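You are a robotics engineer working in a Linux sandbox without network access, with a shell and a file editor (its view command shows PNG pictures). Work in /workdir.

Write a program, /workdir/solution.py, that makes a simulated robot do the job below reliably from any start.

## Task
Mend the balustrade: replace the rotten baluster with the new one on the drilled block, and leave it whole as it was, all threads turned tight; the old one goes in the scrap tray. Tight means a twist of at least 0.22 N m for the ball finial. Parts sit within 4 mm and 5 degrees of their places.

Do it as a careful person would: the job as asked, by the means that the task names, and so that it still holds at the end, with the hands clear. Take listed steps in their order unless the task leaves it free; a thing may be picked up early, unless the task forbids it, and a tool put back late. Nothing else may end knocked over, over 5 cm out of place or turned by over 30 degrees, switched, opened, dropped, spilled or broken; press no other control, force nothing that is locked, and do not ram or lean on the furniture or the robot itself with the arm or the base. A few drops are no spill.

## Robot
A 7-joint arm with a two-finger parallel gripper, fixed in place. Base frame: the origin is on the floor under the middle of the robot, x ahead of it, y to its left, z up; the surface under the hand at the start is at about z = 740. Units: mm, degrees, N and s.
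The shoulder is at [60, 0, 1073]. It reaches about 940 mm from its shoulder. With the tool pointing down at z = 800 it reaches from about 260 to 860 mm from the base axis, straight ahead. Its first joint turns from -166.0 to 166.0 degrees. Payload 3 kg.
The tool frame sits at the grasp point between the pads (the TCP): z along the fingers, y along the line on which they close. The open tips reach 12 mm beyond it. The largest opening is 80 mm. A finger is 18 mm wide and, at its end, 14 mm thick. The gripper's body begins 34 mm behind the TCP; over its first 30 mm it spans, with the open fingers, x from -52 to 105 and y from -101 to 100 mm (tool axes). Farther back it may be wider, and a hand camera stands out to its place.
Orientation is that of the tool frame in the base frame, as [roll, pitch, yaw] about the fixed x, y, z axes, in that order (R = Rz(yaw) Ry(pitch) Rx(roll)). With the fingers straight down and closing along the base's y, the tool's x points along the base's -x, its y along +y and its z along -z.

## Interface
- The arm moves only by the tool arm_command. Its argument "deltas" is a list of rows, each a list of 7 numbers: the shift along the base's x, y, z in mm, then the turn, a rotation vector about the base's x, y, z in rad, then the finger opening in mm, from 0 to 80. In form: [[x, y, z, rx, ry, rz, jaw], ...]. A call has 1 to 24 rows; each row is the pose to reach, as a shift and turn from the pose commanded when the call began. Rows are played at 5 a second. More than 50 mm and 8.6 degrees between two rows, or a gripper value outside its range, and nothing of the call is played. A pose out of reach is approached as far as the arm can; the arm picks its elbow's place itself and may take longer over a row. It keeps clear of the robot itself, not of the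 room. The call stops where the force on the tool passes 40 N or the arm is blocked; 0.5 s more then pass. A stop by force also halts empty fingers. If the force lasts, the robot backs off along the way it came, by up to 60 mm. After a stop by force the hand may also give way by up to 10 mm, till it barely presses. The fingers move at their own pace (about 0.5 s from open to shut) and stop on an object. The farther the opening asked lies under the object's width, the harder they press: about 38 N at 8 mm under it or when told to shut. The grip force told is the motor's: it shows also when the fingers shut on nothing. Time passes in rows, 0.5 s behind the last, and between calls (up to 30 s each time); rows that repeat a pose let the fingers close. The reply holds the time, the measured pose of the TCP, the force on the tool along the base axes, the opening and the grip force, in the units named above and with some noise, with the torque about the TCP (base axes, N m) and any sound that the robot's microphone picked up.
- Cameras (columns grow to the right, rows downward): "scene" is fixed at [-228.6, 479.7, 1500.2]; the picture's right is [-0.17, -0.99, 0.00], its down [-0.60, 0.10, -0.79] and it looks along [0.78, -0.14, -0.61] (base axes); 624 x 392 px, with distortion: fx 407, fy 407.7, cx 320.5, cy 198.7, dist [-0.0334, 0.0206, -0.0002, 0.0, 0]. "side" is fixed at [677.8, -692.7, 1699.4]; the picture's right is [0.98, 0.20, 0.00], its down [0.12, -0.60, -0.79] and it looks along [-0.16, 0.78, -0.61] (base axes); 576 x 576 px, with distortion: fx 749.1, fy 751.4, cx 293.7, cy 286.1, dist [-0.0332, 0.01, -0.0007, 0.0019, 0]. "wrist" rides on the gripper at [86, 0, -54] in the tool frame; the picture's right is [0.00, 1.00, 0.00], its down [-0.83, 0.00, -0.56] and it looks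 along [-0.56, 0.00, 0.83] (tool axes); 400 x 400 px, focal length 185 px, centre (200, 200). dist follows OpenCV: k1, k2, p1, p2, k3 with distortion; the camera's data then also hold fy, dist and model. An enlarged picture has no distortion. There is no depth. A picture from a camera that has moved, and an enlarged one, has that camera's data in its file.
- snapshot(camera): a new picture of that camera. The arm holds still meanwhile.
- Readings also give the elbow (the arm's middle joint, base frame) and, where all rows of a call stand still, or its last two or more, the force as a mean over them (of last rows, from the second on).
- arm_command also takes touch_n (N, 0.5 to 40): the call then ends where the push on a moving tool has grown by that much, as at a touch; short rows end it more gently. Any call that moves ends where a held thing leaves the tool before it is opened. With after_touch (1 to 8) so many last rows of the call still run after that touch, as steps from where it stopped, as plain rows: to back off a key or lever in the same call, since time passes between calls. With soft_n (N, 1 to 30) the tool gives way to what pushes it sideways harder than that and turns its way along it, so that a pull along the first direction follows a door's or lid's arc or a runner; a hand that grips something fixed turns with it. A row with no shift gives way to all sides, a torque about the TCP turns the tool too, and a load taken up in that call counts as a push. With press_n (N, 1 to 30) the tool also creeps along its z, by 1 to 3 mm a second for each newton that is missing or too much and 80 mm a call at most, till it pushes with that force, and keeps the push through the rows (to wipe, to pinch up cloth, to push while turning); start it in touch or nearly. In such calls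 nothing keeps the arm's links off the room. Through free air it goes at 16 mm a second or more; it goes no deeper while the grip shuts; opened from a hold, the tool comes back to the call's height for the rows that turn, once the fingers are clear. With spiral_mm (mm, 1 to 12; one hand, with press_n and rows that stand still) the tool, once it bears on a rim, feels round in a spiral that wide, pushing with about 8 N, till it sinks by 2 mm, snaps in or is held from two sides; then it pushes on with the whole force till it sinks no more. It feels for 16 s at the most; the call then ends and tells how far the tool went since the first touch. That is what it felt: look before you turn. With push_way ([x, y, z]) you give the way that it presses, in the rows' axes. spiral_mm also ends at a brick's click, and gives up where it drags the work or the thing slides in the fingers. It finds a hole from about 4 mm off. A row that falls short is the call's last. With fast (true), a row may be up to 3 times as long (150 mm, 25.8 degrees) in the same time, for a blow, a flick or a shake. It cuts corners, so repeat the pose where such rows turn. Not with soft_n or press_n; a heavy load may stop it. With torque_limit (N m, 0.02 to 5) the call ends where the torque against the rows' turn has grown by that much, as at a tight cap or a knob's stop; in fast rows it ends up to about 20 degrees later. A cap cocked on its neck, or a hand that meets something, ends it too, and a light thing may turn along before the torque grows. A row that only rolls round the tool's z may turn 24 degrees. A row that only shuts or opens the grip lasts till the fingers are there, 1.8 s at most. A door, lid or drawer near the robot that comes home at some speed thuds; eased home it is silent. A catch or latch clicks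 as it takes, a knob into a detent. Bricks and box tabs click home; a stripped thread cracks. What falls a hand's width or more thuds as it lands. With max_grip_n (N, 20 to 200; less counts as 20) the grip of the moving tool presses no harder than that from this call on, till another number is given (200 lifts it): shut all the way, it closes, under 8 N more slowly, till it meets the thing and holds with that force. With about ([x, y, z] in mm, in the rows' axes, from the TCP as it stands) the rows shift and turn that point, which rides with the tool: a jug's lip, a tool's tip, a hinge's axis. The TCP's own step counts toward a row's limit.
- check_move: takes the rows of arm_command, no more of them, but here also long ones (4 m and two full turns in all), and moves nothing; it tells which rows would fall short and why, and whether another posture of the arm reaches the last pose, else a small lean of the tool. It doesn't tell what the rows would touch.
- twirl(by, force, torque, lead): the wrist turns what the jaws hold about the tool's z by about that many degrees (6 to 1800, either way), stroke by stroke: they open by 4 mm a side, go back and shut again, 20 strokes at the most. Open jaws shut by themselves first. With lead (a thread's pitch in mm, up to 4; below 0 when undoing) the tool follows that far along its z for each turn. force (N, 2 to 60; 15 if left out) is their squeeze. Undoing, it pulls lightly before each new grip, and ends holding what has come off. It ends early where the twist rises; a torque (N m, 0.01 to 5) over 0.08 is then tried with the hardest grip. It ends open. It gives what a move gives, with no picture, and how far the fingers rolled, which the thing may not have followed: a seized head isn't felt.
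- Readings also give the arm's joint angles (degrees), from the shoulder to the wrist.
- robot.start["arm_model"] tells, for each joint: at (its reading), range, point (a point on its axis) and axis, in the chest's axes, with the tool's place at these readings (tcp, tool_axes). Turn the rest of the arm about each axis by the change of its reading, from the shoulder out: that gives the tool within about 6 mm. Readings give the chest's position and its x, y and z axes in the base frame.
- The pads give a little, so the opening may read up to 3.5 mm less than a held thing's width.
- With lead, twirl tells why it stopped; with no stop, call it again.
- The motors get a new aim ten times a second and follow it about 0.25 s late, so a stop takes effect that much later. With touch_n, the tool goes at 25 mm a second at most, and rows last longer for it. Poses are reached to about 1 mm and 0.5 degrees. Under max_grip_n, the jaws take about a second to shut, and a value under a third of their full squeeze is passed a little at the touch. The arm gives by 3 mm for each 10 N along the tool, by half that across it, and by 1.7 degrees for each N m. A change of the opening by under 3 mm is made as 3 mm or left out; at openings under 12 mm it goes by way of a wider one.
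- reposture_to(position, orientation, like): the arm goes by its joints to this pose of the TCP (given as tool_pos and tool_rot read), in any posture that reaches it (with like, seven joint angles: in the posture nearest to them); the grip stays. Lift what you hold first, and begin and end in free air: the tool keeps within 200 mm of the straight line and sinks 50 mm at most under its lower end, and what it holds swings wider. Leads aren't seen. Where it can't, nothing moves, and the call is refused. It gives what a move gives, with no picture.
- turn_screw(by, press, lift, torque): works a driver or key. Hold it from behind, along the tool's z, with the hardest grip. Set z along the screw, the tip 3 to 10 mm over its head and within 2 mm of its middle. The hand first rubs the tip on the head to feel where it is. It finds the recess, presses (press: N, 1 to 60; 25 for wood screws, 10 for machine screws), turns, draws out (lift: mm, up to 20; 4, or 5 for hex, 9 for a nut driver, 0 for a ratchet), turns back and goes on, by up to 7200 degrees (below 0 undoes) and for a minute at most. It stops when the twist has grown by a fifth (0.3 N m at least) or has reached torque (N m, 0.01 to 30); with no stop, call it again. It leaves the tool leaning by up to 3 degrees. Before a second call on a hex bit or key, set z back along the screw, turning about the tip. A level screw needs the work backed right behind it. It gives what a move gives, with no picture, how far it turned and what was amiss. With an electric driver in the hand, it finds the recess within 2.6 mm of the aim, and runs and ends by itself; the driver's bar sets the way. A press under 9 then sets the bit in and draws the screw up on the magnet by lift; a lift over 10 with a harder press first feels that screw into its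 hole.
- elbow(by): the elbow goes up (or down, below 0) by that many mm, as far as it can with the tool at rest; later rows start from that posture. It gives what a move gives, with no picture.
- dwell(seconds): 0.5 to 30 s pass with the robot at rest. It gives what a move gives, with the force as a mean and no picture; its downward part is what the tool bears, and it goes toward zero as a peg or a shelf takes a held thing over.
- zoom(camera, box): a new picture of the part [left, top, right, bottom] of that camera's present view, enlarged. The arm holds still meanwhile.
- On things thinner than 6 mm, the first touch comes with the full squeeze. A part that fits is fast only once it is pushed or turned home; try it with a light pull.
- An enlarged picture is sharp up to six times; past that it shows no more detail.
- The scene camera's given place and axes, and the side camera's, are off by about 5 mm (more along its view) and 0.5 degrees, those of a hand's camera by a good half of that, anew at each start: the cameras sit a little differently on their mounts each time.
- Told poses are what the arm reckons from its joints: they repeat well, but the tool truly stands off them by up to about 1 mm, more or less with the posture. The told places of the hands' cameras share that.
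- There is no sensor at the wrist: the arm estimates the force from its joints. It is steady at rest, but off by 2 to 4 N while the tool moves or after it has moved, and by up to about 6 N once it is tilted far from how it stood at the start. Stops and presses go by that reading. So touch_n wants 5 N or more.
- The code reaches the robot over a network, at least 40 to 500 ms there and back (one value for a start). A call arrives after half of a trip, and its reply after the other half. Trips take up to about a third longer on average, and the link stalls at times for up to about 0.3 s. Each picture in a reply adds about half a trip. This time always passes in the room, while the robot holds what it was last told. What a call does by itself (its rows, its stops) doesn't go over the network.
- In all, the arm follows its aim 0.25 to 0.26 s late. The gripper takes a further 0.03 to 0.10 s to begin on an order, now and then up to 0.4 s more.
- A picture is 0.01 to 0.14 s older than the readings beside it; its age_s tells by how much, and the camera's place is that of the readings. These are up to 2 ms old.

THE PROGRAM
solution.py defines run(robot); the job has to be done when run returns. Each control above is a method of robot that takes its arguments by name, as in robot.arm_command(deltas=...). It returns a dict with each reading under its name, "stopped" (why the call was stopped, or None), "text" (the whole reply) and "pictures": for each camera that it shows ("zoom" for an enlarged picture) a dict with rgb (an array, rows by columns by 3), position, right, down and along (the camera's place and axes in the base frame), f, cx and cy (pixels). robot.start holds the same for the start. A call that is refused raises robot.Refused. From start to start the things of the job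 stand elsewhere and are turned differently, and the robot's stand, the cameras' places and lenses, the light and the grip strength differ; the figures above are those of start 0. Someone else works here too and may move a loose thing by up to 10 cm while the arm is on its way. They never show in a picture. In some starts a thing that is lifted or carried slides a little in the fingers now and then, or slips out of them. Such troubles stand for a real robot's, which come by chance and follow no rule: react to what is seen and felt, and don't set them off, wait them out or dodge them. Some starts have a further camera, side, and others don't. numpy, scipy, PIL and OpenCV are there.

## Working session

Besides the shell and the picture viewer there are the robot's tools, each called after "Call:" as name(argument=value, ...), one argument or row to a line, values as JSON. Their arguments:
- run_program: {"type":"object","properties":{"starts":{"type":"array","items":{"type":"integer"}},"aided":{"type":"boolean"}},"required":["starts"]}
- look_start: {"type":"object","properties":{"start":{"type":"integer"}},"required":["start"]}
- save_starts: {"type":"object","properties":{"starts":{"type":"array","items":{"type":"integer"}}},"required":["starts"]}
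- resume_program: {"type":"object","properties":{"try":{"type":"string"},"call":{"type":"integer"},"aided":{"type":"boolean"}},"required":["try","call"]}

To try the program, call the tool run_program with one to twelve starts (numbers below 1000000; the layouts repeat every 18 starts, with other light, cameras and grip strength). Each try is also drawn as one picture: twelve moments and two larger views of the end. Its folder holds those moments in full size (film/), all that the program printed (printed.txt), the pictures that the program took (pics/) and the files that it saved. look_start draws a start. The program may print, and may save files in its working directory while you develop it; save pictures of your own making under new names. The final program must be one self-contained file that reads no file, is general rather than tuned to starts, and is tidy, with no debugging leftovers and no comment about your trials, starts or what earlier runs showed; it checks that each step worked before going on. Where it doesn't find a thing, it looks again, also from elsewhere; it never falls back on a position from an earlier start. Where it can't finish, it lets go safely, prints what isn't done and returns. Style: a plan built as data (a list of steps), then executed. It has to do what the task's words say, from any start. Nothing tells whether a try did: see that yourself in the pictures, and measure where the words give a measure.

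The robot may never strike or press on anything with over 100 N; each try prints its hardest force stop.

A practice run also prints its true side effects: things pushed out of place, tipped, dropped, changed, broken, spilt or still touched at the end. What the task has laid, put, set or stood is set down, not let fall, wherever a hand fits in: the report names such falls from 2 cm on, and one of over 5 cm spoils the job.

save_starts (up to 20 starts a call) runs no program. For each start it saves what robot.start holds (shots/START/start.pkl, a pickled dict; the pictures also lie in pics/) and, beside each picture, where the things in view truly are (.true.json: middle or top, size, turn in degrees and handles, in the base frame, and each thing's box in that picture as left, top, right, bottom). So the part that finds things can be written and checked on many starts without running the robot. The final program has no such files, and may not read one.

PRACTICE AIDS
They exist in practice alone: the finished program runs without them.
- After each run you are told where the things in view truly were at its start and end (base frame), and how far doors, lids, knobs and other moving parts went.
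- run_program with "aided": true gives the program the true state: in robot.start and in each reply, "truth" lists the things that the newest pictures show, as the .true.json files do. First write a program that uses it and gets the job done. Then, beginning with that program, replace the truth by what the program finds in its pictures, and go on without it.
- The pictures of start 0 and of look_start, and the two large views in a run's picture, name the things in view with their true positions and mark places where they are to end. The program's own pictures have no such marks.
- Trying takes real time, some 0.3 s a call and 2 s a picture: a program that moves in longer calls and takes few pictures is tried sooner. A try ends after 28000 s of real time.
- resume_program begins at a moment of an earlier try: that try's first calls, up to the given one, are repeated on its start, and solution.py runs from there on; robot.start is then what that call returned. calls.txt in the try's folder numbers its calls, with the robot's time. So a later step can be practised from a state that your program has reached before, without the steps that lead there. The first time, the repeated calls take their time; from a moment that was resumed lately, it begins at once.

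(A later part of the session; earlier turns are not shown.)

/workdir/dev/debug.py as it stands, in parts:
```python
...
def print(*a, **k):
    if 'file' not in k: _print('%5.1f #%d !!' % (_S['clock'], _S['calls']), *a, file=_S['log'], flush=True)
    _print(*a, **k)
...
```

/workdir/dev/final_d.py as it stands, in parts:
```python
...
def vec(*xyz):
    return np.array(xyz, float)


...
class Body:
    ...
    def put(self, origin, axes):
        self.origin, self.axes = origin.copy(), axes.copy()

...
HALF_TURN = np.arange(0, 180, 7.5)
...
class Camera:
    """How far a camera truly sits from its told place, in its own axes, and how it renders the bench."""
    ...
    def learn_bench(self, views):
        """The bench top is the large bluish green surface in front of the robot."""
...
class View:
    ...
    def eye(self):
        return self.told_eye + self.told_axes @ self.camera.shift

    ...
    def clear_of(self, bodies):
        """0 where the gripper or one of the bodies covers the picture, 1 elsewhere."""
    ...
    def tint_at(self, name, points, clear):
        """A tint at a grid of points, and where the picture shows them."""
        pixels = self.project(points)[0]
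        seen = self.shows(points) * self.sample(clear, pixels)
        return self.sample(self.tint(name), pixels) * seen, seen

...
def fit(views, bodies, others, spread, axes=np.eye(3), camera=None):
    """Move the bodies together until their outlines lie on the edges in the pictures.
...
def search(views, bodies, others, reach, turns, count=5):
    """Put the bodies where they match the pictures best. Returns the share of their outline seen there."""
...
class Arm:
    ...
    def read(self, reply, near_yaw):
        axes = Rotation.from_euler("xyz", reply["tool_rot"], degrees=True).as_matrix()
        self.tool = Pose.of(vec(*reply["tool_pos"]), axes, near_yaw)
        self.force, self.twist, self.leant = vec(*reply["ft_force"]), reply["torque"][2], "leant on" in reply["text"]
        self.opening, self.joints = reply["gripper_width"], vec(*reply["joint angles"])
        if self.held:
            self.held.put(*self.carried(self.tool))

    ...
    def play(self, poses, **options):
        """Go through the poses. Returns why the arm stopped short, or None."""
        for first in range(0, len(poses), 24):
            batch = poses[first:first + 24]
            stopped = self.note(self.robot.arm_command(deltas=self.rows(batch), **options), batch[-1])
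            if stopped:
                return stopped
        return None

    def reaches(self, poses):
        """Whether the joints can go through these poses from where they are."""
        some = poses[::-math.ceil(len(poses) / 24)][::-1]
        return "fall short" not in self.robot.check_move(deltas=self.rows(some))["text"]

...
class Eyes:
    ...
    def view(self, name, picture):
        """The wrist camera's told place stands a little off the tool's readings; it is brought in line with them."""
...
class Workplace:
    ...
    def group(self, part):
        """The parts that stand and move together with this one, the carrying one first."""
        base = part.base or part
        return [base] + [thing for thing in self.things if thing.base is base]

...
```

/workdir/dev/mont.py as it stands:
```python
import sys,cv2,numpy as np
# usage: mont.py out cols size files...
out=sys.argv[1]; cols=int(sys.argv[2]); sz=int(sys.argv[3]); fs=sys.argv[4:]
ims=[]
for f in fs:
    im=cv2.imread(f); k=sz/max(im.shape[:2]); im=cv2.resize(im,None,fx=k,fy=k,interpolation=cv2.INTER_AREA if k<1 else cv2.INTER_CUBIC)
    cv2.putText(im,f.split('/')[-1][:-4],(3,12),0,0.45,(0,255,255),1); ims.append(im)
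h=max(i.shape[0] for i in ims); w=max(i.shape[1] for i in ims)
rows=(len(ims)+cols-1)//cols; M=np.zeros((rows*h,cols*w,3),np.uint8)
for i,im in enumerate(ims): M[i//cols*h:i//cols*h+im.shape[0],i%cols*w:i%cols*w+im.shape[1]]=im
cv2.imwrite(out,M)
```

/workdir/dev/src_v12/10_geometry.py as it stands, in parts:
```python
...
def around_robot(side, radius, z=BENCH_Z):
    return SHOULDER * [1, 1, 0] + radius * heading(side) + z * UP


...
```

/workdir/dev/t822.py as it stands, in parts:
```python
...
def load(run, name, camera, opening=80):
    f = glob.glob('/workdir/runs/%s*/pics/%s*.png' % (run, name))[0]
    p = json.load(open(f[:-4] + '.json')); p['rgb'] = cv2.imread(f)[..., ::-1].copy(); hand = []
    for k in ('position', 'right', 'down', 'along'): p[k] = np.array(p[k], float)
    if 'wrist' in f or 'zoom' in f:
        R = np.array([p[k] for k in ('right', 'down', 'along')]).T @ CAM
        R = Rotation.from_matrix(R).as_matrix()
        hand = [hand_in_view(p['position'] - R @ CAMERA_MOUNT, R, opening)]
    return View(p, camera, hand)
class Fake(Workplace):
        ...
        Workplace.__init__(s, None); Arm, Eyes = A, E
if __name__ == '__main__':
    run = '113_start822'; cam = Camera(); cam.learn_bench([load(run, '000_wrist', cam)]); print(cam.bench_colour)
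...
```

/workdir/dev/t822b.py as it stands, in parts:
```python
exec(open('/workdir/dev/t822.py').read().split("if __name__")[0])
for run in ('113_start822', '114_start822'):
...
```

```bash
cd /workdir && grep -h "size_up<find_bal" runs/*/log.txt | awk '{print $8}' | sort | uniq -c | tr '\n' ' '; nproc; cat > dev/t_cal.py <<'EOF'
exec(open('/workdir/dev/t822.py').read().split("if __name__")[0])
import os, time
from multiprocessing import Pool
def one(run):
    try:
        names = [os.path.basename(f)[:-4] for f in sorted(glob.glob('/workdir/runs/%s/pics/*_wrist.png' % run))][:5]
        cams = {os.path.basename(f)[4:-4]: Camera() for f in glob.glob('/workdir/runs/%s/pics/000_*.png' % run)}
        first = [load(run + '/', '000_' + n, cams[n]) for n in cams] if 0 else [load(run, '000_' + n, cams[n]) for n in cams]
        for v in first: v.camera.learn_bench([v])
        cam = cams['wrist']; w = Fake(); frame = w.group(w.sill)
        search(first, frame, [], 800, HALF_TURN, 8)
        views = [load(run, names[1], cam)]
        search(views, frame, [], 140, np.arange(-20, 21, 5.0), 8)
        views += [load(run, n, cam) for n in names[2:]]
        pose, out, t = [p.pose() for p in frame], [], time.process_time()
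        for shift in ((0, 0), (5, 0), (-5, 0), (0, 5), (0, -5), (4, 4), (4, -4), (-4, 4), (-4, -4)):
            for p, q in zip(frame, pose): p.put(*q)
            cam.shift, cam.rotation = vec(*shift, 0), np.eye(3)
            out.append((fit(views, frame, [], (6, 6, 1.5, 0.1, 0.1, 1), camera=cam), cam.shift))
        best = max(out, key=lambda o: o[0])
        return '%s %s best %s spread of good %.1f t %.1f' % (run, ' '.join('%.2f' % o[0] for o in out), best[1].round(1), max(np.linalg.norm(o[1] - best[1]) for o in out if o[0] > best[0] - 0.05), (time.process_time() - t) / 9)
    except Exception as e: return run + ' ' + repr(e)[:80]
if __name__ == '__main__':
    runs = [os.path.basename(d) for p in sys.argv[1:] for d in sorted(glob.glob('/workdir/runs/%s*' % p))]
    with Pool(4) as p:
        for l in p.imap(one, runs): print(l)
EOF
OMP_NUM_THREADS=1 timeout 560 python3 dev/t_cal.py 113 114 103
```

```text
      1 0.42       2 0.74       1 0.76       1 0.77       5 0.79       2 0.80       5 0.81      10 0.82       6 0.83      15 0.84      12 0.85       6 0.86       8 0.87       1 0.88       1 0.89 2
113_start822 0.82 0.82 0.47 0.82 0.54 0.82 0.53 0.50 0.51 best [ 4.5  3.8 -1. ] spread of good 0.6 t 0.3
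113_start823 0.79 0.79 0.78 0.78 0.79 0.79 0.79 0.79 0.79 best [-0.1  1.4 -1.2] spread of good 0.5 t 0.3
113_start824 0.75 0.74 0.75 0.75 0.75 0.75 0.75 0.75 0.76 best [0.4 0.1 2.5] spread of good 0.9 t 0.3
113_start825 0.81 0.81 0.80 0.81 0.81 0.81 0.81 0.81 0.81 best [-1.7  0.  -0.8] spread of good 0.7 t 0.3
113_start826 0.85 0.85 0.85 0.85 0.85 0.85 0.85 0.85 0.85 best [-1.8  0.8  3.3] spread of good 0.9 t 0.3
113_start827 0.87 0.88 0.87 0.87 0.86 0.88 0.87 0.87 0.87 best [-0.1  1.9  3.1] spread of good 0.9 t 0.3
113_start828 0.87 0.87 0.87 0.87 0.87 0.87 0.87 0.87 0.87 best [0.1 3.3 5.1] spread of good 0.9 t 0.3
113_start829 0.83 0.82 0.83 0.81 0.83 0.83 0.82 0.82 0.83 best [1.8 0.7 4. ] spread of good 0.9 t 0.3
113_start830 0.85 0.86 0.85 0.85 0.85 0.86 0.85 0.86 0.85 best [ 2.3  1.6 -0.5] spread of good 0.9 t 0.3
113_start831 0.85 0.85 0.85 0.85 0.85 0.85 0.85 0.84 0.85 best [-2.2  0.2 -5.3] spread of good 0.7 t 0.3
113_start832 0.85 0.85 0.85 0.86 0.85 0.84 0.85 0.86 0.85 best [ 0.1  0.4 -5.9] spread of good 0.9 t 0.3
113_start834 0.82 0.83 0.83 0.83 0.84 0.83 0.84 0.83 0.83 best [ 1.8 -0.6  0.7] spread of good 0.9 t 0.3
114_start822 0.81 0.81 0.48 0.82 0.55 0.81 0.55 0.51 0.50 best [ 4.8  3.7 -1. ] spread of good 0.5 t 0.3
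103_start810 0.86 0.86 0.86 0.86 0.86 0.86 0.86 0.86 0.86 best [-0.4  5.1 -0.2] spread of good 0.9 t 0.3
103_start811 0.79 0.79 0.78 0.78 0.79 0.79 0.79 0.78 0.80 best [ 1.1 -2.7 -1.7] spread of good 0.9 t 0.3
103_start812 0.82 0.83 0.83 0.83 0.83 0.83 0.82 0.83 0.83 best [ 3.7  3.6 -1.4] spread of good 0.9 t 0.3
103_start813 0.87 0.87 0.87 0.87 0.86 0.86 0.87 0.86 0.87 best [-0.6  0.7  2.5] spread of good 0.9 t 0.3
103_start814 0.77 0.78 0.78 0.78 0.78 0.78 0.78 0.78 0.78 best [-0.6  2.5  0.7] spread of good 0.9 t 0.3
103_start815 0.84 0.84 0.66 0.84 0.84 0.84 0.84 0.66 0.84 best [ 1.6  0.4 -3.3] spread of good 0.5 t 0.3
103_start816 0.84 0.84 0.85 0.84 0.84 0.84 0.84 0.85 0.84 best [3.  1.8 0.9] spread of good 0.9 t 0.3
103_start817 0.84 0.84 0.85 0.85 0.84 0.85 0.84 0.85 0.85 best [-1.   0.5  0.7] spread of good 0.9 t 0.3
103_start818 0.85 0.85 0.85 0.85 0.85 0.85 0.85 0.85 0.85 best [ 0.7 -2.2  2.5] spread of good 0.9 t 0.3
103_start819 0.84 0.84 0.84 0.84 0.84 0.84 0.84 0.84 0.84 best [-0.6  0.5 -0.3] spread of good 1.0 t 0.3
103_start820 0.86 0.87 0.87 0.87 0.86 0.86 0.86 0.86 0.87 best [0.3 1.3 1.2] spread of good 0.9 t 0.3
103_start821 0.87 0.87 0.86 0.87 0.87 0.86 0.87 0.86 0.86 best [-2.3  0.1 -0.1] spread of good 1.0 t 0.3
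```

```bash
cd /workdir && ls runs/113_start826/pics | grep png | tail -12 | tr '\n' ' '; python3 dev/mont.py dev/m.png 4 330 $(ls runs/113_start826/pics/*.png | tail -12); tail -48 runs/113_start826/calls.txt | sed 's/arm_command/a/; s/check_move/c/' | tr '\n' ';'
```

```text
345_wrist.png 348_zoom.png 350_zoom.png 352_zoom.png 355_zoom.png 358_wrist.png 366_zoom.png 370_wrist.png 377_zoom.png 381_wrist.png 388_zoom.png 391_wrist.png 299 613.3 s a;300 613.4 s snapshot;301 627.4 s a;302 627.5 s zoom;303 630.7 s a;304 630.8 s zoom;305 634.0 s a;306 634.1 s zoom;307 649.8 s c;308 652.2 s a;309 652.2 s zoom;310 654.1 s a;311 656.9 s a;312 657.0 s snapshot;313 657.8 s a;314 674.7 s a;315 675.7 s a;316 677.1 s a;317 677.2 s c;318 679.0 s a;319 679.1 s zoom;320 681.0 s a;321 682.5 s a;322 684.7 s a;323 684.7 s snapshot;324 685.6 s a;325 702.2 s a;326 703.6 s a;327 705.0 s a;328 705.1 s c;329 706.9 s a;330 707.0 s zoom;331 708.9 s a;332 711.8 s a;333 711.9 s snapshot;334 712.7 s a;335 715.6 s a;336 716.5 s a;337 717.9 s a;338 718.0 s c;339 719.8 s a;340 719.9 s zoom;341 721.8 s a;342 724.6 s a;343 724.6 s snapshot;344 725.5 s a;345 728.7 s a;346 733.9 s a;
```

View /workdir/dev/m.png

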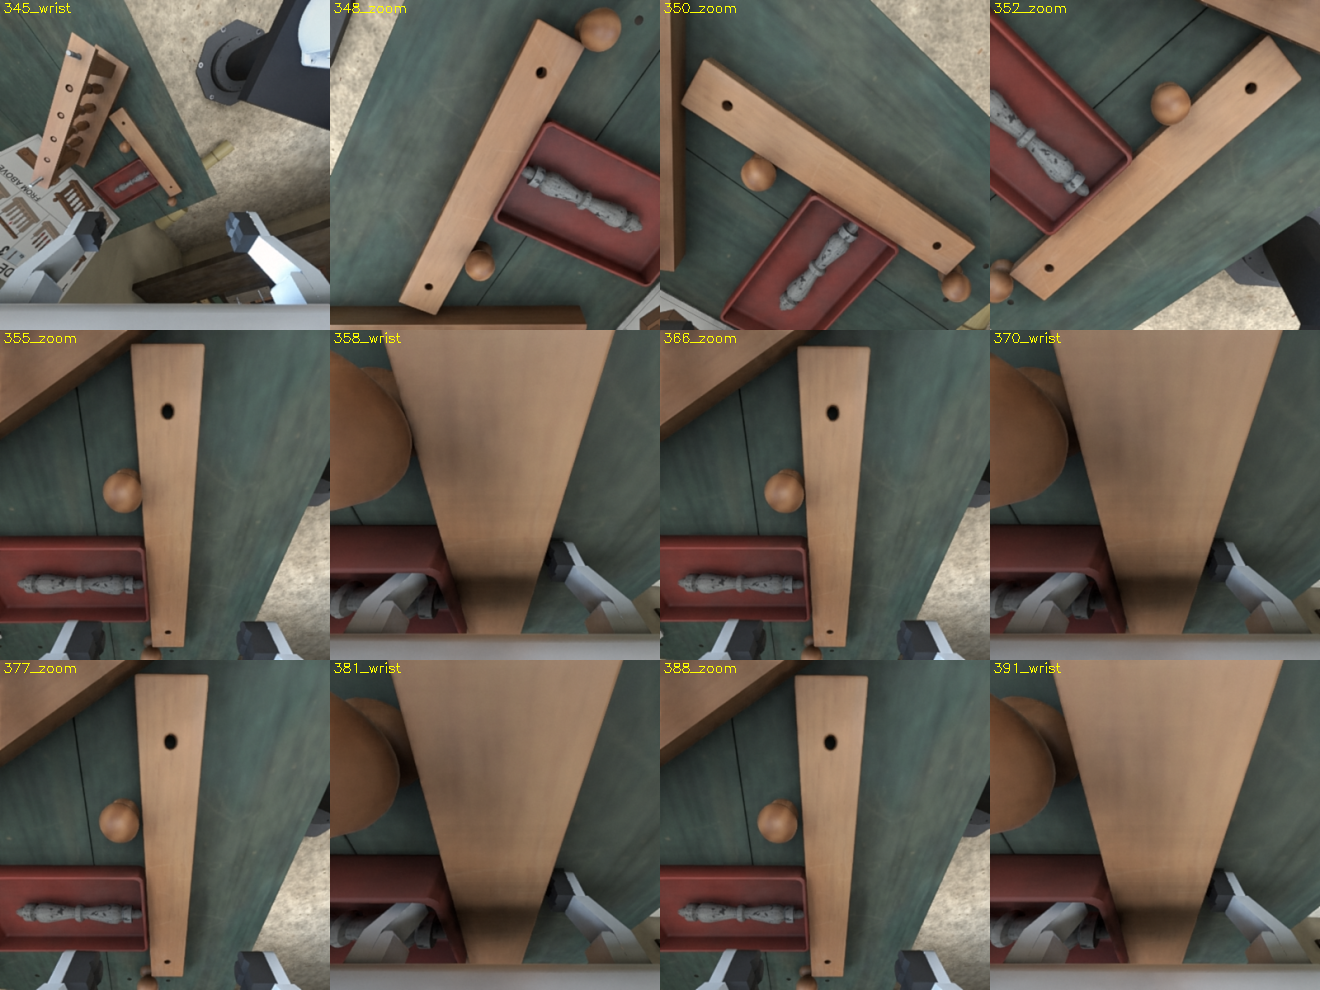

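```bash
cd /workdir && cat > dev/t_sw.py <<'EOF'
exec(open('/workdir/dev/t822.py').read().split("if __name__")[0])
import os
for p in sys.argv[1:]:
  for d in sorted(glob.glob('/workdir/runs/%s*' % p)):
    run = os.path.basename(d)
    cams = {os.path.basename(f)[4:-4]: Camera() for f in glob.glob('/workdir/runs/%s/pics/000_*.png' % run)}
    first = [load(run, '000_' + n, cams[n]) for n in cams]
    for v in first: v.camera.learn_bench([v])
    sides = np.arange(-150, 151, 5.0)
    ring = np.array([[around_robot(side, radius) for side in sides] for radius in range(400, 751, 25)])
    bench = np.max([view.tint_at("bench", ring, view.clear_of([]))[0] for view in first], axis=0).sum(0)
    print(run, ''.join('#' if b > 3 else '.' for b in bench), len(first))
EOF
python3 dev/t_sw.py 113 103 096; grep -n "def move_together" -B2 -A8 src/10_geometry.py src/20_parts.py; grep -n "def pose\b\|def pose(\|def put(" -A4 src/10_geometry.py
```

```text
113_start822 ............................################################# 3
113_start823 ..........................#######################............ 3
113_start824 ...........................#############...#####............. 3
113_start825 .......###############################....................... 3
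113_start826 ............................###################.............. 3
113_start827 ..........................################.#######........... 3
113_start828 ............................#####################............ 3
113_start829 ...........................#######################........... 3
113_start830 ...........................#####################............. 3
113_start831 ...........................##..#####################......... 3
113_start832 ................#################..######.................... 3
113_start834 ...........................#######################........... 3
103_start810 ............................####################............. 3
103_start811 ...........................#######################........... 3
103_start812 ..........................######################............. 3
103_start813 ....................................################......... 3
103_start814 ................#################...#####.................... 3
103_start815 ..........................###########################........ 3
103_start816 ...........................#######################........... 3
103_start817 ..........................##.########################........ 3
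103_start818 ...........................#######################........... 3
103_start819 .............................#####################........... 3
103_start820 ..........................########################........... 3
103_start821 ...................###################....................... 3
096_start613 ...........................#######################........... 3
096_start614 ...........................####################.............. 3
096_start615 ...........................#####...#################......... 3
096_start616 ................##########################................... 3
096_start617 ..........................###########################........ 3
096_start618 ..........................#########################.......... 3
096_start619 ...........................#..#######################........ 3
096_start620 ...........................#######################........... 3
096_start621 .............................#####################........... 3
096_start622 ..........................########################........... 3
096_start623 ..................#####################...................... 3
096_start624 .............................####################............ 3
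src/10_geometry.py-258-
src/10_geometry.py-259-
src/10_geometry.py:260:def move_together(bodies, pivot, shift, rotation):
src/10_geometry.py-261-    for body in bodies:
src/10_geometry.py-262-        body.put(pivot + shift + rotation @ (body.origin - pivot), rotation @ body.axes)
src/10_geometry.py-263-
src/10_geometry.py-264-
235:    def pose(self):
236-        return self.origin.copy(), self.axes.copy()
237-
238:    def put(self, origin, axes):
239-        self.origin, self.axes = origin.copy(), axes.copy()
240-
241-    def yaw(self):
242-        return bearing(self.axes[:, 0])
```

```bash
cd /workdir && md5sum solution.py dev/final_d.py && wc -l src/*.py && cat src/60_job.py
```

```text
c50993bfa22dc58f9eb2b64e50ea583b  solution.py
c50993bfa22dc58f9eb2b64e50ea583b  dev/final_d.py
   264 src/10_geometry.py
   109 src/20_parts.py
   215 src/30_vision.py
   129 src/40_search.py
   293 src/50_arm.py
   313 src/60_job.py
   637 src/70_skills.py
   206 src/90_plan.py
  2166 total


# ---------------------------------------------------------------- finding things and getting about

TRAVEL_HEIGHT = 285.0       # over the bench, for the lowest point of the hand and its load
CARRY_HEIGHT = 65.0         # the same, where a load passes over nothing tall
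GOOD_FIT, ROUGH_FIT = 0.55, 0.25    # shares of an outline seen; the rough one does till the camera is set right
LEVEL = (0.3, 0.3)          # how far, in degrees, a standing thing may be off the level


class Workplace:
    """The things on the bench as the cameras show them, and safe ways among them."""

    def __init__(self, robot):
        self.arm = Arm(robot)
        self.eyes = Eyes(robot, self.arm)
        self.sill, self.tray, self.block = Part("sill", SILL), Part("tray", TRAY), Part("block", BLOCK)
        self.balusters = [Part("baluster", BALUSTER, vec(x, 0, SILL_TOP + SHOULDER_Z)) for x in SOCKET_X]
        self.parts = {part.name: part for part in (
            Part("drilled rail", DRILLED_RAIL, vec(0, 0, POST_TOP + 7)),
            Part("handrail", HANDRAIL, vec(0, 0, POST_TOP + 25)),
            Part("first finial", FINIAL, vec(STUD_X[0], 0, POST_TOP + 36 + FINIAL_FOOT)),
            Part("second finial", FINIAL, vec(STUD_X[1], 0, POST_TOP + 36 + FINIAL_FOOT)))}
        self.things = [self.sill] + self.balusters + list(self.parts.values())
        self.sill.origin = vec(*Bench.MIDDLE[:2], BENCH_Z)
        for part in self.things[1:]:
            part.set_on(self.sill, part.home)
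        self.bench, self.first_stand, self.views, self.cloud, self.blocked = None, None, [], {}, []
        self.random = np.random.default_rng(0)

    def group(self, part):
        """The parts that stand and move together with this one, the carrying one first."""
        base = part.base or part
        return [base] + [thing for thing in self.things if thing.base is base]

    def besides(self, parts):
        return [thing for thing in self.things if thing not in parts]

    def obstacles(self, ignore):
        things = self.besides(list(ignore) + [self.arm.held])
        for thing in things:
            if thing not in self.cloud:
                cloud = thing.local(thing.fill(10))
                self.cloud[thing] = cloud[TRAY_HOLLOW.distance(cloud) > 0] if thing is self.tray else cloud
        return np.vstack([thing.world(self.cloud[thing]) for thing in things]
                         + ([self.bench.points] if self.bench else []))

    def moving_bodies(self, pose, opening):
        held, bodies = self.arm.held, arm_bodies(pose, opening)
        return bodies + ([Body("load", [held.kind.hull], *self.arm.carried(pose))] if held else [])

    def gaps(self, pose, points, opening=None):
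        """How far, up to 40 mm, the fingers, gripper, wrist, forearm and load stay from the points and the bench."""
        points, gaps = points[np.abs(points[:, :2] - pose.position[:2]).max(1) < 420], []
        for body in self.moving_bodies(pose, self.arm.jaw if opening is None else opening):
            lowest = body.fill(999)[:, 2].min()
            near = body.local(points[points[:, 2] > lowest - 40])
            over_bench = 40.0 if body.name == "fingers" else (lowest - BENCH_Z) * (1 if body.name == "load" else 4)
            gaps.append(min(40.0, over_bench, *(box.distance(near).min() for box in body.solids if len(near))))
        return np.array(gaps)

    def worth(self, pose, points, opening=None):
        """How good a pose is to grip or let go in, with the way to it; poor near one that has proved blocked."""
        gap = min(self.gaps(pose.backed(back), points, opening)[:4].min() for back in (0, 65))
        return min(gap, 3 * gap) - pose.strain() - sum(max(0, 60 - pose.apart_from(other)) for other in self.blocked)

    def way_up(self, pose, points):
        """Where the hand has to go from pose so that it can rise without brushing or hooking anything."""
        wanted, choices = np.minimum(self.gaps(pose, points), 14) - 2, []
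        ways = [-pose.axes[:, 2]] + [heading(angle) for angle in range(0, 360, 45)]
        for shift in [0 * UP] + [length * way for length in (30, 70, 120) for way in ways]:
            via = pose.shifted(shift)
            top = via.shifted(max(0, BENCH_Z + TRAVEL_HEIGHT - via.position[2]) * UP)
            lack = max(0, via.strain() - pose.strain() - 2) + max(
                0, *((wanted - self.gaps(p, points)).max() for p in pose.line_to(via, 15) + via.line_to(top, 15)))
            choices.append((lack + 0.03 * np.linalg.norm(shift), via))
            if lack == 0:
                break
        return min(choices, key=lambda choice: choice[0])[1]

    def route(self, goal):
        """The poses that lead to goal: straight if that is short and clear, else over the top of all things."""
        start, points = self.arm.aim, self.obstacles([])
        if np.linalg.norm((goal.position - start.position)[:2]) < 160:
            straight = [pose.within_reach() for pose in start.line_to(goal, 20.0)[:-1]] + [goal]
            wanted = np.minimum(np.minimum(self.gaps(start, points), self.gaps(goal, points)), 22) - 3
            if all((self.gaps(pose, points) >= wanted).all() for pose in straight):
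                return straight
        hang = max(pose.position[2] - body.fill(999)[:, 2].min()
                   for pose in start.line_to(goal, 999, 15) + [start] for body in self.moving_bodies(pose, 80))
        out, back = self.way_up(start, points), self.way_up(goal, points)
        ends = [vec(azimuth(p.position), np.linalg.norm((p.position - SHOULDER)[:2]),
                    max(p.position[2], BENCH_Z + TRAVEL_HEIGHT + hang), *p.angles) for p in (out, back)]
        ways = []
        for t in np.linspace(0, 1, 2 + int(abs(ends[1][0] - ends[0][0]) / 20)):
            side, radius, z, *angles = ends[0] + t * (ends[1] - ends[0])
            ways.append(Pose(around_robot(side, radius, z), *angles).within_reach())
        if self.arm.held:
            ways = self.lowered(ways, points, BENCH_Z + CARRY_HEIGHT + hang, out, back)
        poses = start.line_to(out, 10.0)
        for way in ways:
            poses += [pose.within_reach() for pose in poses[-1].line_to(way, 40.0)]
        return poses + poses[-1].line_to(back, 20.0) + back.line_to(goal, 10.0)

    def lowered(self, ways, points, floor, out, back):
        """A way over the top, let down as far as all stays well clear: a load is carried no higher than need be."""
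        poses = ways[:1] + [pose.within_reach() for a, b in zip(ways, ways[1:]) for pose in a.line_to(b, 25.0, 6.0)]
        heights = []
        for pose in poses:
            strain, lower = pose.strain() + 1, pose.shifted(-25 * UP)
            while lower.position[2] > floor and lower.strain() <= strain and self.gaps(lower, points).min() > 30:
                lower = lower.shifted(-25 * UP)
            heights.append(lower.position[2] + 25)
        heights[0], heights[-1] = max(heights[0], out.position[2]), max(heights[-1], back.position[2])
        return [pose.at_height(z) for pose, z in zip(poses, ndimage.maximum_filter1d(heights, 3))]

    def hop(self, goal):
        self.arm.follow(self.route(goal))
        self.arm.mend_aim()

    def travel(self, goal):
        """Go to goal; an elbow that has drifted aside is first put right, at a reach that suits the shoulder."""
        arm = self.arm
        if abs(arm.drift()) > 40:
            radius = 400 if arm.joints[1] < 0 else 640
            self.hop(Pose(around_robot(azimuth(arm.aim.position), radius, BENCH_Z + 480), arm.aim.yaw).within_reach())
            arm.straighten()
        self.hop(goal)

    def choose(self, options):
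        """Of options (merit, poses to go through, ...), the best one that the joints allow."""
        options = sorted(options, key=lambda option: -option[0])
        for option in options[:20] if len(options) > 1 else []:
            merit, poses = option[:2]
            if merit > options[0][0] - 25 and self.arm.reaches(self.route(poses[0]) + poses[1:]):
                return option
        return options[0]

    def look_from_above(self, point, height, twist=0.0):
        """Bring the wrist camera this high over the bench and have it face point."""
        yaw = azimuth(point) + twist
        position = point * [1, 1, 0] + (BENCH_Z + height) * UP
        self.travel(Pose(position - 0.25 * (position[2] - point[2]) * heading(yaw), yaw, -8).within_reach())

    def seek(self, views, parts, reach, turns, enough=GOOD_FIT):
        """Search for parts around their present place. Returns whether they were found; else they stay."""
        poses = [part.pose() for part in parts]
        if search(views, parts, self.besides(parts), reach, turns, count=8) > enough:
            return True
        for part, pose in zip(parts, poses):
            part.put(*pose)
        return False

    def confirm(self, views, parts, spread, axes=np.eye(3)):
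        """Fit parts near their present place. Returns whether they were seen there; else they stay."""
        poses = [part.pose() for part in parts]
        if fit(views, parts, self.things, spread, axes) > GOOD_FIT:
            return True
        for part, pose in zip(parts, poses):
            part.put(*pose)
        return False

    def locate(self, part):
        """Look where a part is now, searching from other places if need be. Returns whether it had moved."""
        before, lookout = part.fill(999), self.arm.aim

        def moved():
            return np.abs(part.fill(999) - before).max() > 8

        group = sorted(self.group(part), key=lambda thing: thing is self.block)
        views = [self.eyes.close_up(group)]
        found = self.confirm(views, group, (5, 5, 0.5, 0, 0, 10 if part.kind is FINIAL and part.lies() else 1.5))
        missing = found and part.base is self.sill and not self.confirm(views, [part], (1.5, 1.5, 0.5, *LEVEL, 0.5))
        if missing and part.kind.round:
            self.find_anew(part)
        elif missing or not found:
            self.look_for(part, group)
            if part.kind.rests and not part.base and not moved():   # it is there, but it may have tipped over
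                self.find_anew(part)
        if not moved() and self.arm.aim is not lookout:
            self.hop(lookout)
        return moved()

    def look_for(self, part, group):
        """Search for a part and those that stand with it: from here, from above, then all over the bench."""
        turns = np.arange(-45, 46, 3.75) if len(group[0].turns()) > 1 else np.zeros(1)
        for twist in (None, 0, 90, -90):
            if twist is not None:
                self.look_from_above(part.origin, 400, twist)
            if self.seek([self.eyes.snapshot("wrist")], group, 140, turns):
                return
        if part.kind.rests:
            self.find_anew(part)
        elif not self.seek(self.sweep(0) + self.sweep(90), group, 600, 2 * turns):
            raise Trouble(f"the {part.name} is not to be seen")

    def seats(self, part):
        """How a part could sit on its seat after a fall, also halfway down: the carrying part, place and axes."""
        home, depth = part.home, part.kind.depth
        if part.kind is FINIAL:
            return [(self.sill, home + height * UP, np.eye(3)) for height in np.linspace(0, THREAD_DEPTH, 3)]
        if part.kind is BALUSTER:
            on_block = [(self.block, (BLOCK_TOP + SHOULDER_Z) * UP, np.eye(3))] if part.tint == "wood" else []
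            return on_block + ([(self.sill, home, np.eye(3))] if home is not None else [])
        ends = itertools.product(np.linspace(0, depth, 5), repeat=2)
        return [(self.sill, home + (a + b) / 2 * UP, turn([0, (a - b) / np.ptp(STUD_X), 0])) for a, b in ends]

    def find_rest(self, views, part, reach):
        """Put a part where and how it matches the pictures best. Returns the share of its outline seen there."""
        below, found = part.origin * [1, 1, 0] + self.sill.origin[2] * UP, []

        def rate(base, spread, doubt=0.0):
            seen = fit(views, [part], self.things, spread)
            merit = seen + 0.5 * tint_share(views, part, self.things, part.tint) - doubt
            found.append((merit, seen, base, part.pose()))

        for base, place, axes in self.seats(part):
            part.put(base.world(place), base.axes @ axes)
            rate(base, (2, 2, 3, 1, 1, 1), doubt=-0.1 * (part.kind is FINIAL))
        for tilt, slope, level in part.kind.rests:
            part.put(below + (level + part.kind.height(tilt, slope)) * UP, tipped(tilt, slope))
            seen = search(views, [part], self.besides([part]), reach, part.turns(), count=8)
            if not seen or self.bench and not self.bench.inland[self.bench.cells(part.origin)]:
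                continue
            origin, axes = part.pose()
            if slope or 0 < tilt < 85:      # it leans on something
                for roll in (0, 45, 90, -45) if slope else (0,):
                    part.put(origin, axes @ tipped(roll))
                    fit(views, [part], self.things, (8, 8, 10, 6, 6, 4))
                    rate(None, (3, 3, 3, 4, 4, 2), doubt=0.08)
            else:
                rate(None, (3, 3, 4, *LEVEL, 4))
        _, seen, part.base, pose = max(found, key=lambda entry: entry[0])
        part.put(*pose)
        return seen

    def find_anew(self, part):
        """Find a part that has fallen or been moved: back in a seat, or wherever it has come to rest."""
        last, views = part.pose(), []
        for twists, reach in (((-40, 50), 200), ((140, -90), 350), ((), 1100)):
            for twist in twists:
                self.look_from_above(last[0] * [1, 1, 0] + BENCH_Z * UP, 420, twist)
                views.append(self.eyes.snapshot("wrist"))
            views += [] if twists else self.sweep(0) + self.sweep(90)
            part.base = None
            self.confirm(views, self.group(self.sill), (5, 5, 0.5, 0, 0, 1.5))
            if self.find_rest(views, part, reach) > GOOD_FIT - 0.15:
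                closer = []
                for twist in (-70, 30, 130):
                    self.look_from_above(part.origin, 330, twist)
                    closer.append(self.eyes.close_up([part]))
                if self.find_rest(closer, part, 40) > GOOD_FIT:
                    if not part.kind.round and part.axes[:, 0] @ last[1][:, 0] < 0:     # its ends look alike
                        part.axes = part.axes @ yawed(180)
                    return
            part.put(*last)
        raise Trouble(f"the {part.name} is not to be found")

    def sweep(self, twist):
        """Wrist pictures along that stretch of the bench which lies within reach."""
        sides = np.arange(-150, 151, 5.0)
        ring = np.array([[around_robot(side, radius) for side in sides] for radius in range(400, 751, 25)])
        bench = np.max([view.tint_at("bench", ring, view.clear_of([]))[0] for view in self.eyes.first], axis=0)
        sides = np.r_[sides[bench.sum(0) > 3], azimuth(self.sill.origin)]
        views = []
        for side in np.linspace(sides.min() + 10, sides.max() - 10, 2 + int(np.ptp(sides) / 50)):
            self.look_from_above(around_robot(side, 680), 470, twist)
            views.append(self.eyes.snapshot("wrist"))
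        return views

    def size_up(self, frame):
        """Look at the balustrade from several sides, and set the wrist camera right by it. False if it isn't there."""
        camera = self.eyes.cameras["wrist"]
        self.look_from_above(self.sill.origin + 130 * UP, 480)
        self.views = [self.eyes.snapshot("wrist")]
        if not self.seek(self.views, frame, 140, np.arange(-20, 21, 5.0), ROUGH_FIT):
            return False
        for twist in (140, 30, -80):
            self.look_from_above(self.sill.origin + 130 * UP, 350, twist)
            self.views.append(self.eyes.snapshot("wrist"))
        if fit(self.views, frame, [], (4, 4, 1.5, 0.1, 0.1, 1), camera=camera) > GOOD_FIT:
            return True
        camera.shift, camera.rotation = np.zeros(3), np.eye(3)
        return False

    def find_balustrade(self):
        """Find the balustrade in the first pictures, or else by going along the bench."""
        frame = self.group(self.sill)
        for twist in (None, 0, 90):
            views = self.eyes.first if twist is None else self.sweep(twist)
            move_together(frame, self.sill.origin, (Bench.MIDDLE - self.sill.origin) * [1, 1, 0], np.eye(3))
            if self.seek(views, frame, 800, HALF_TURN, ROUGH_FIT) and self.size_up(frame):
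                self.first_stand = self.sill.at(*self.sill.pose())
                return
        raise Trouble("the balustrade was not found")

    def survey(self):
        """Find the tray and the new baluster, the free places on the bench, and what is in the way."""
        new = self.parts["new baluster"] = Part("new baluster", BALUSTER)
        self.block.origin = self.tray.origin = vec(*Bench.MIDDLE[:2], self.sill.origin[2])
        new.set_on(self.block, (BLOCK_TOP + SHOULDER_Z) * UP)
        missing = [([self.tray], HALF_TURN), ([new, self.block], [0.0])]
        for twist in (0, 90, -60):
            self.views += self.sweep(twist)
            self.eyes.cameras["wrist"].learn_bench(self.views)
            for parts, turns in list(missing):
                if self.seek(self.views, parts, 800, turns):
                    self.things += parts
                    missing.remove((parts, turns))
            if not missing:
                self.bench = Bench(self.views, self.things, self.sill.origin[2])
                return
        raise Trouble(f"the {missing[0][0][0].name} was not found")
```

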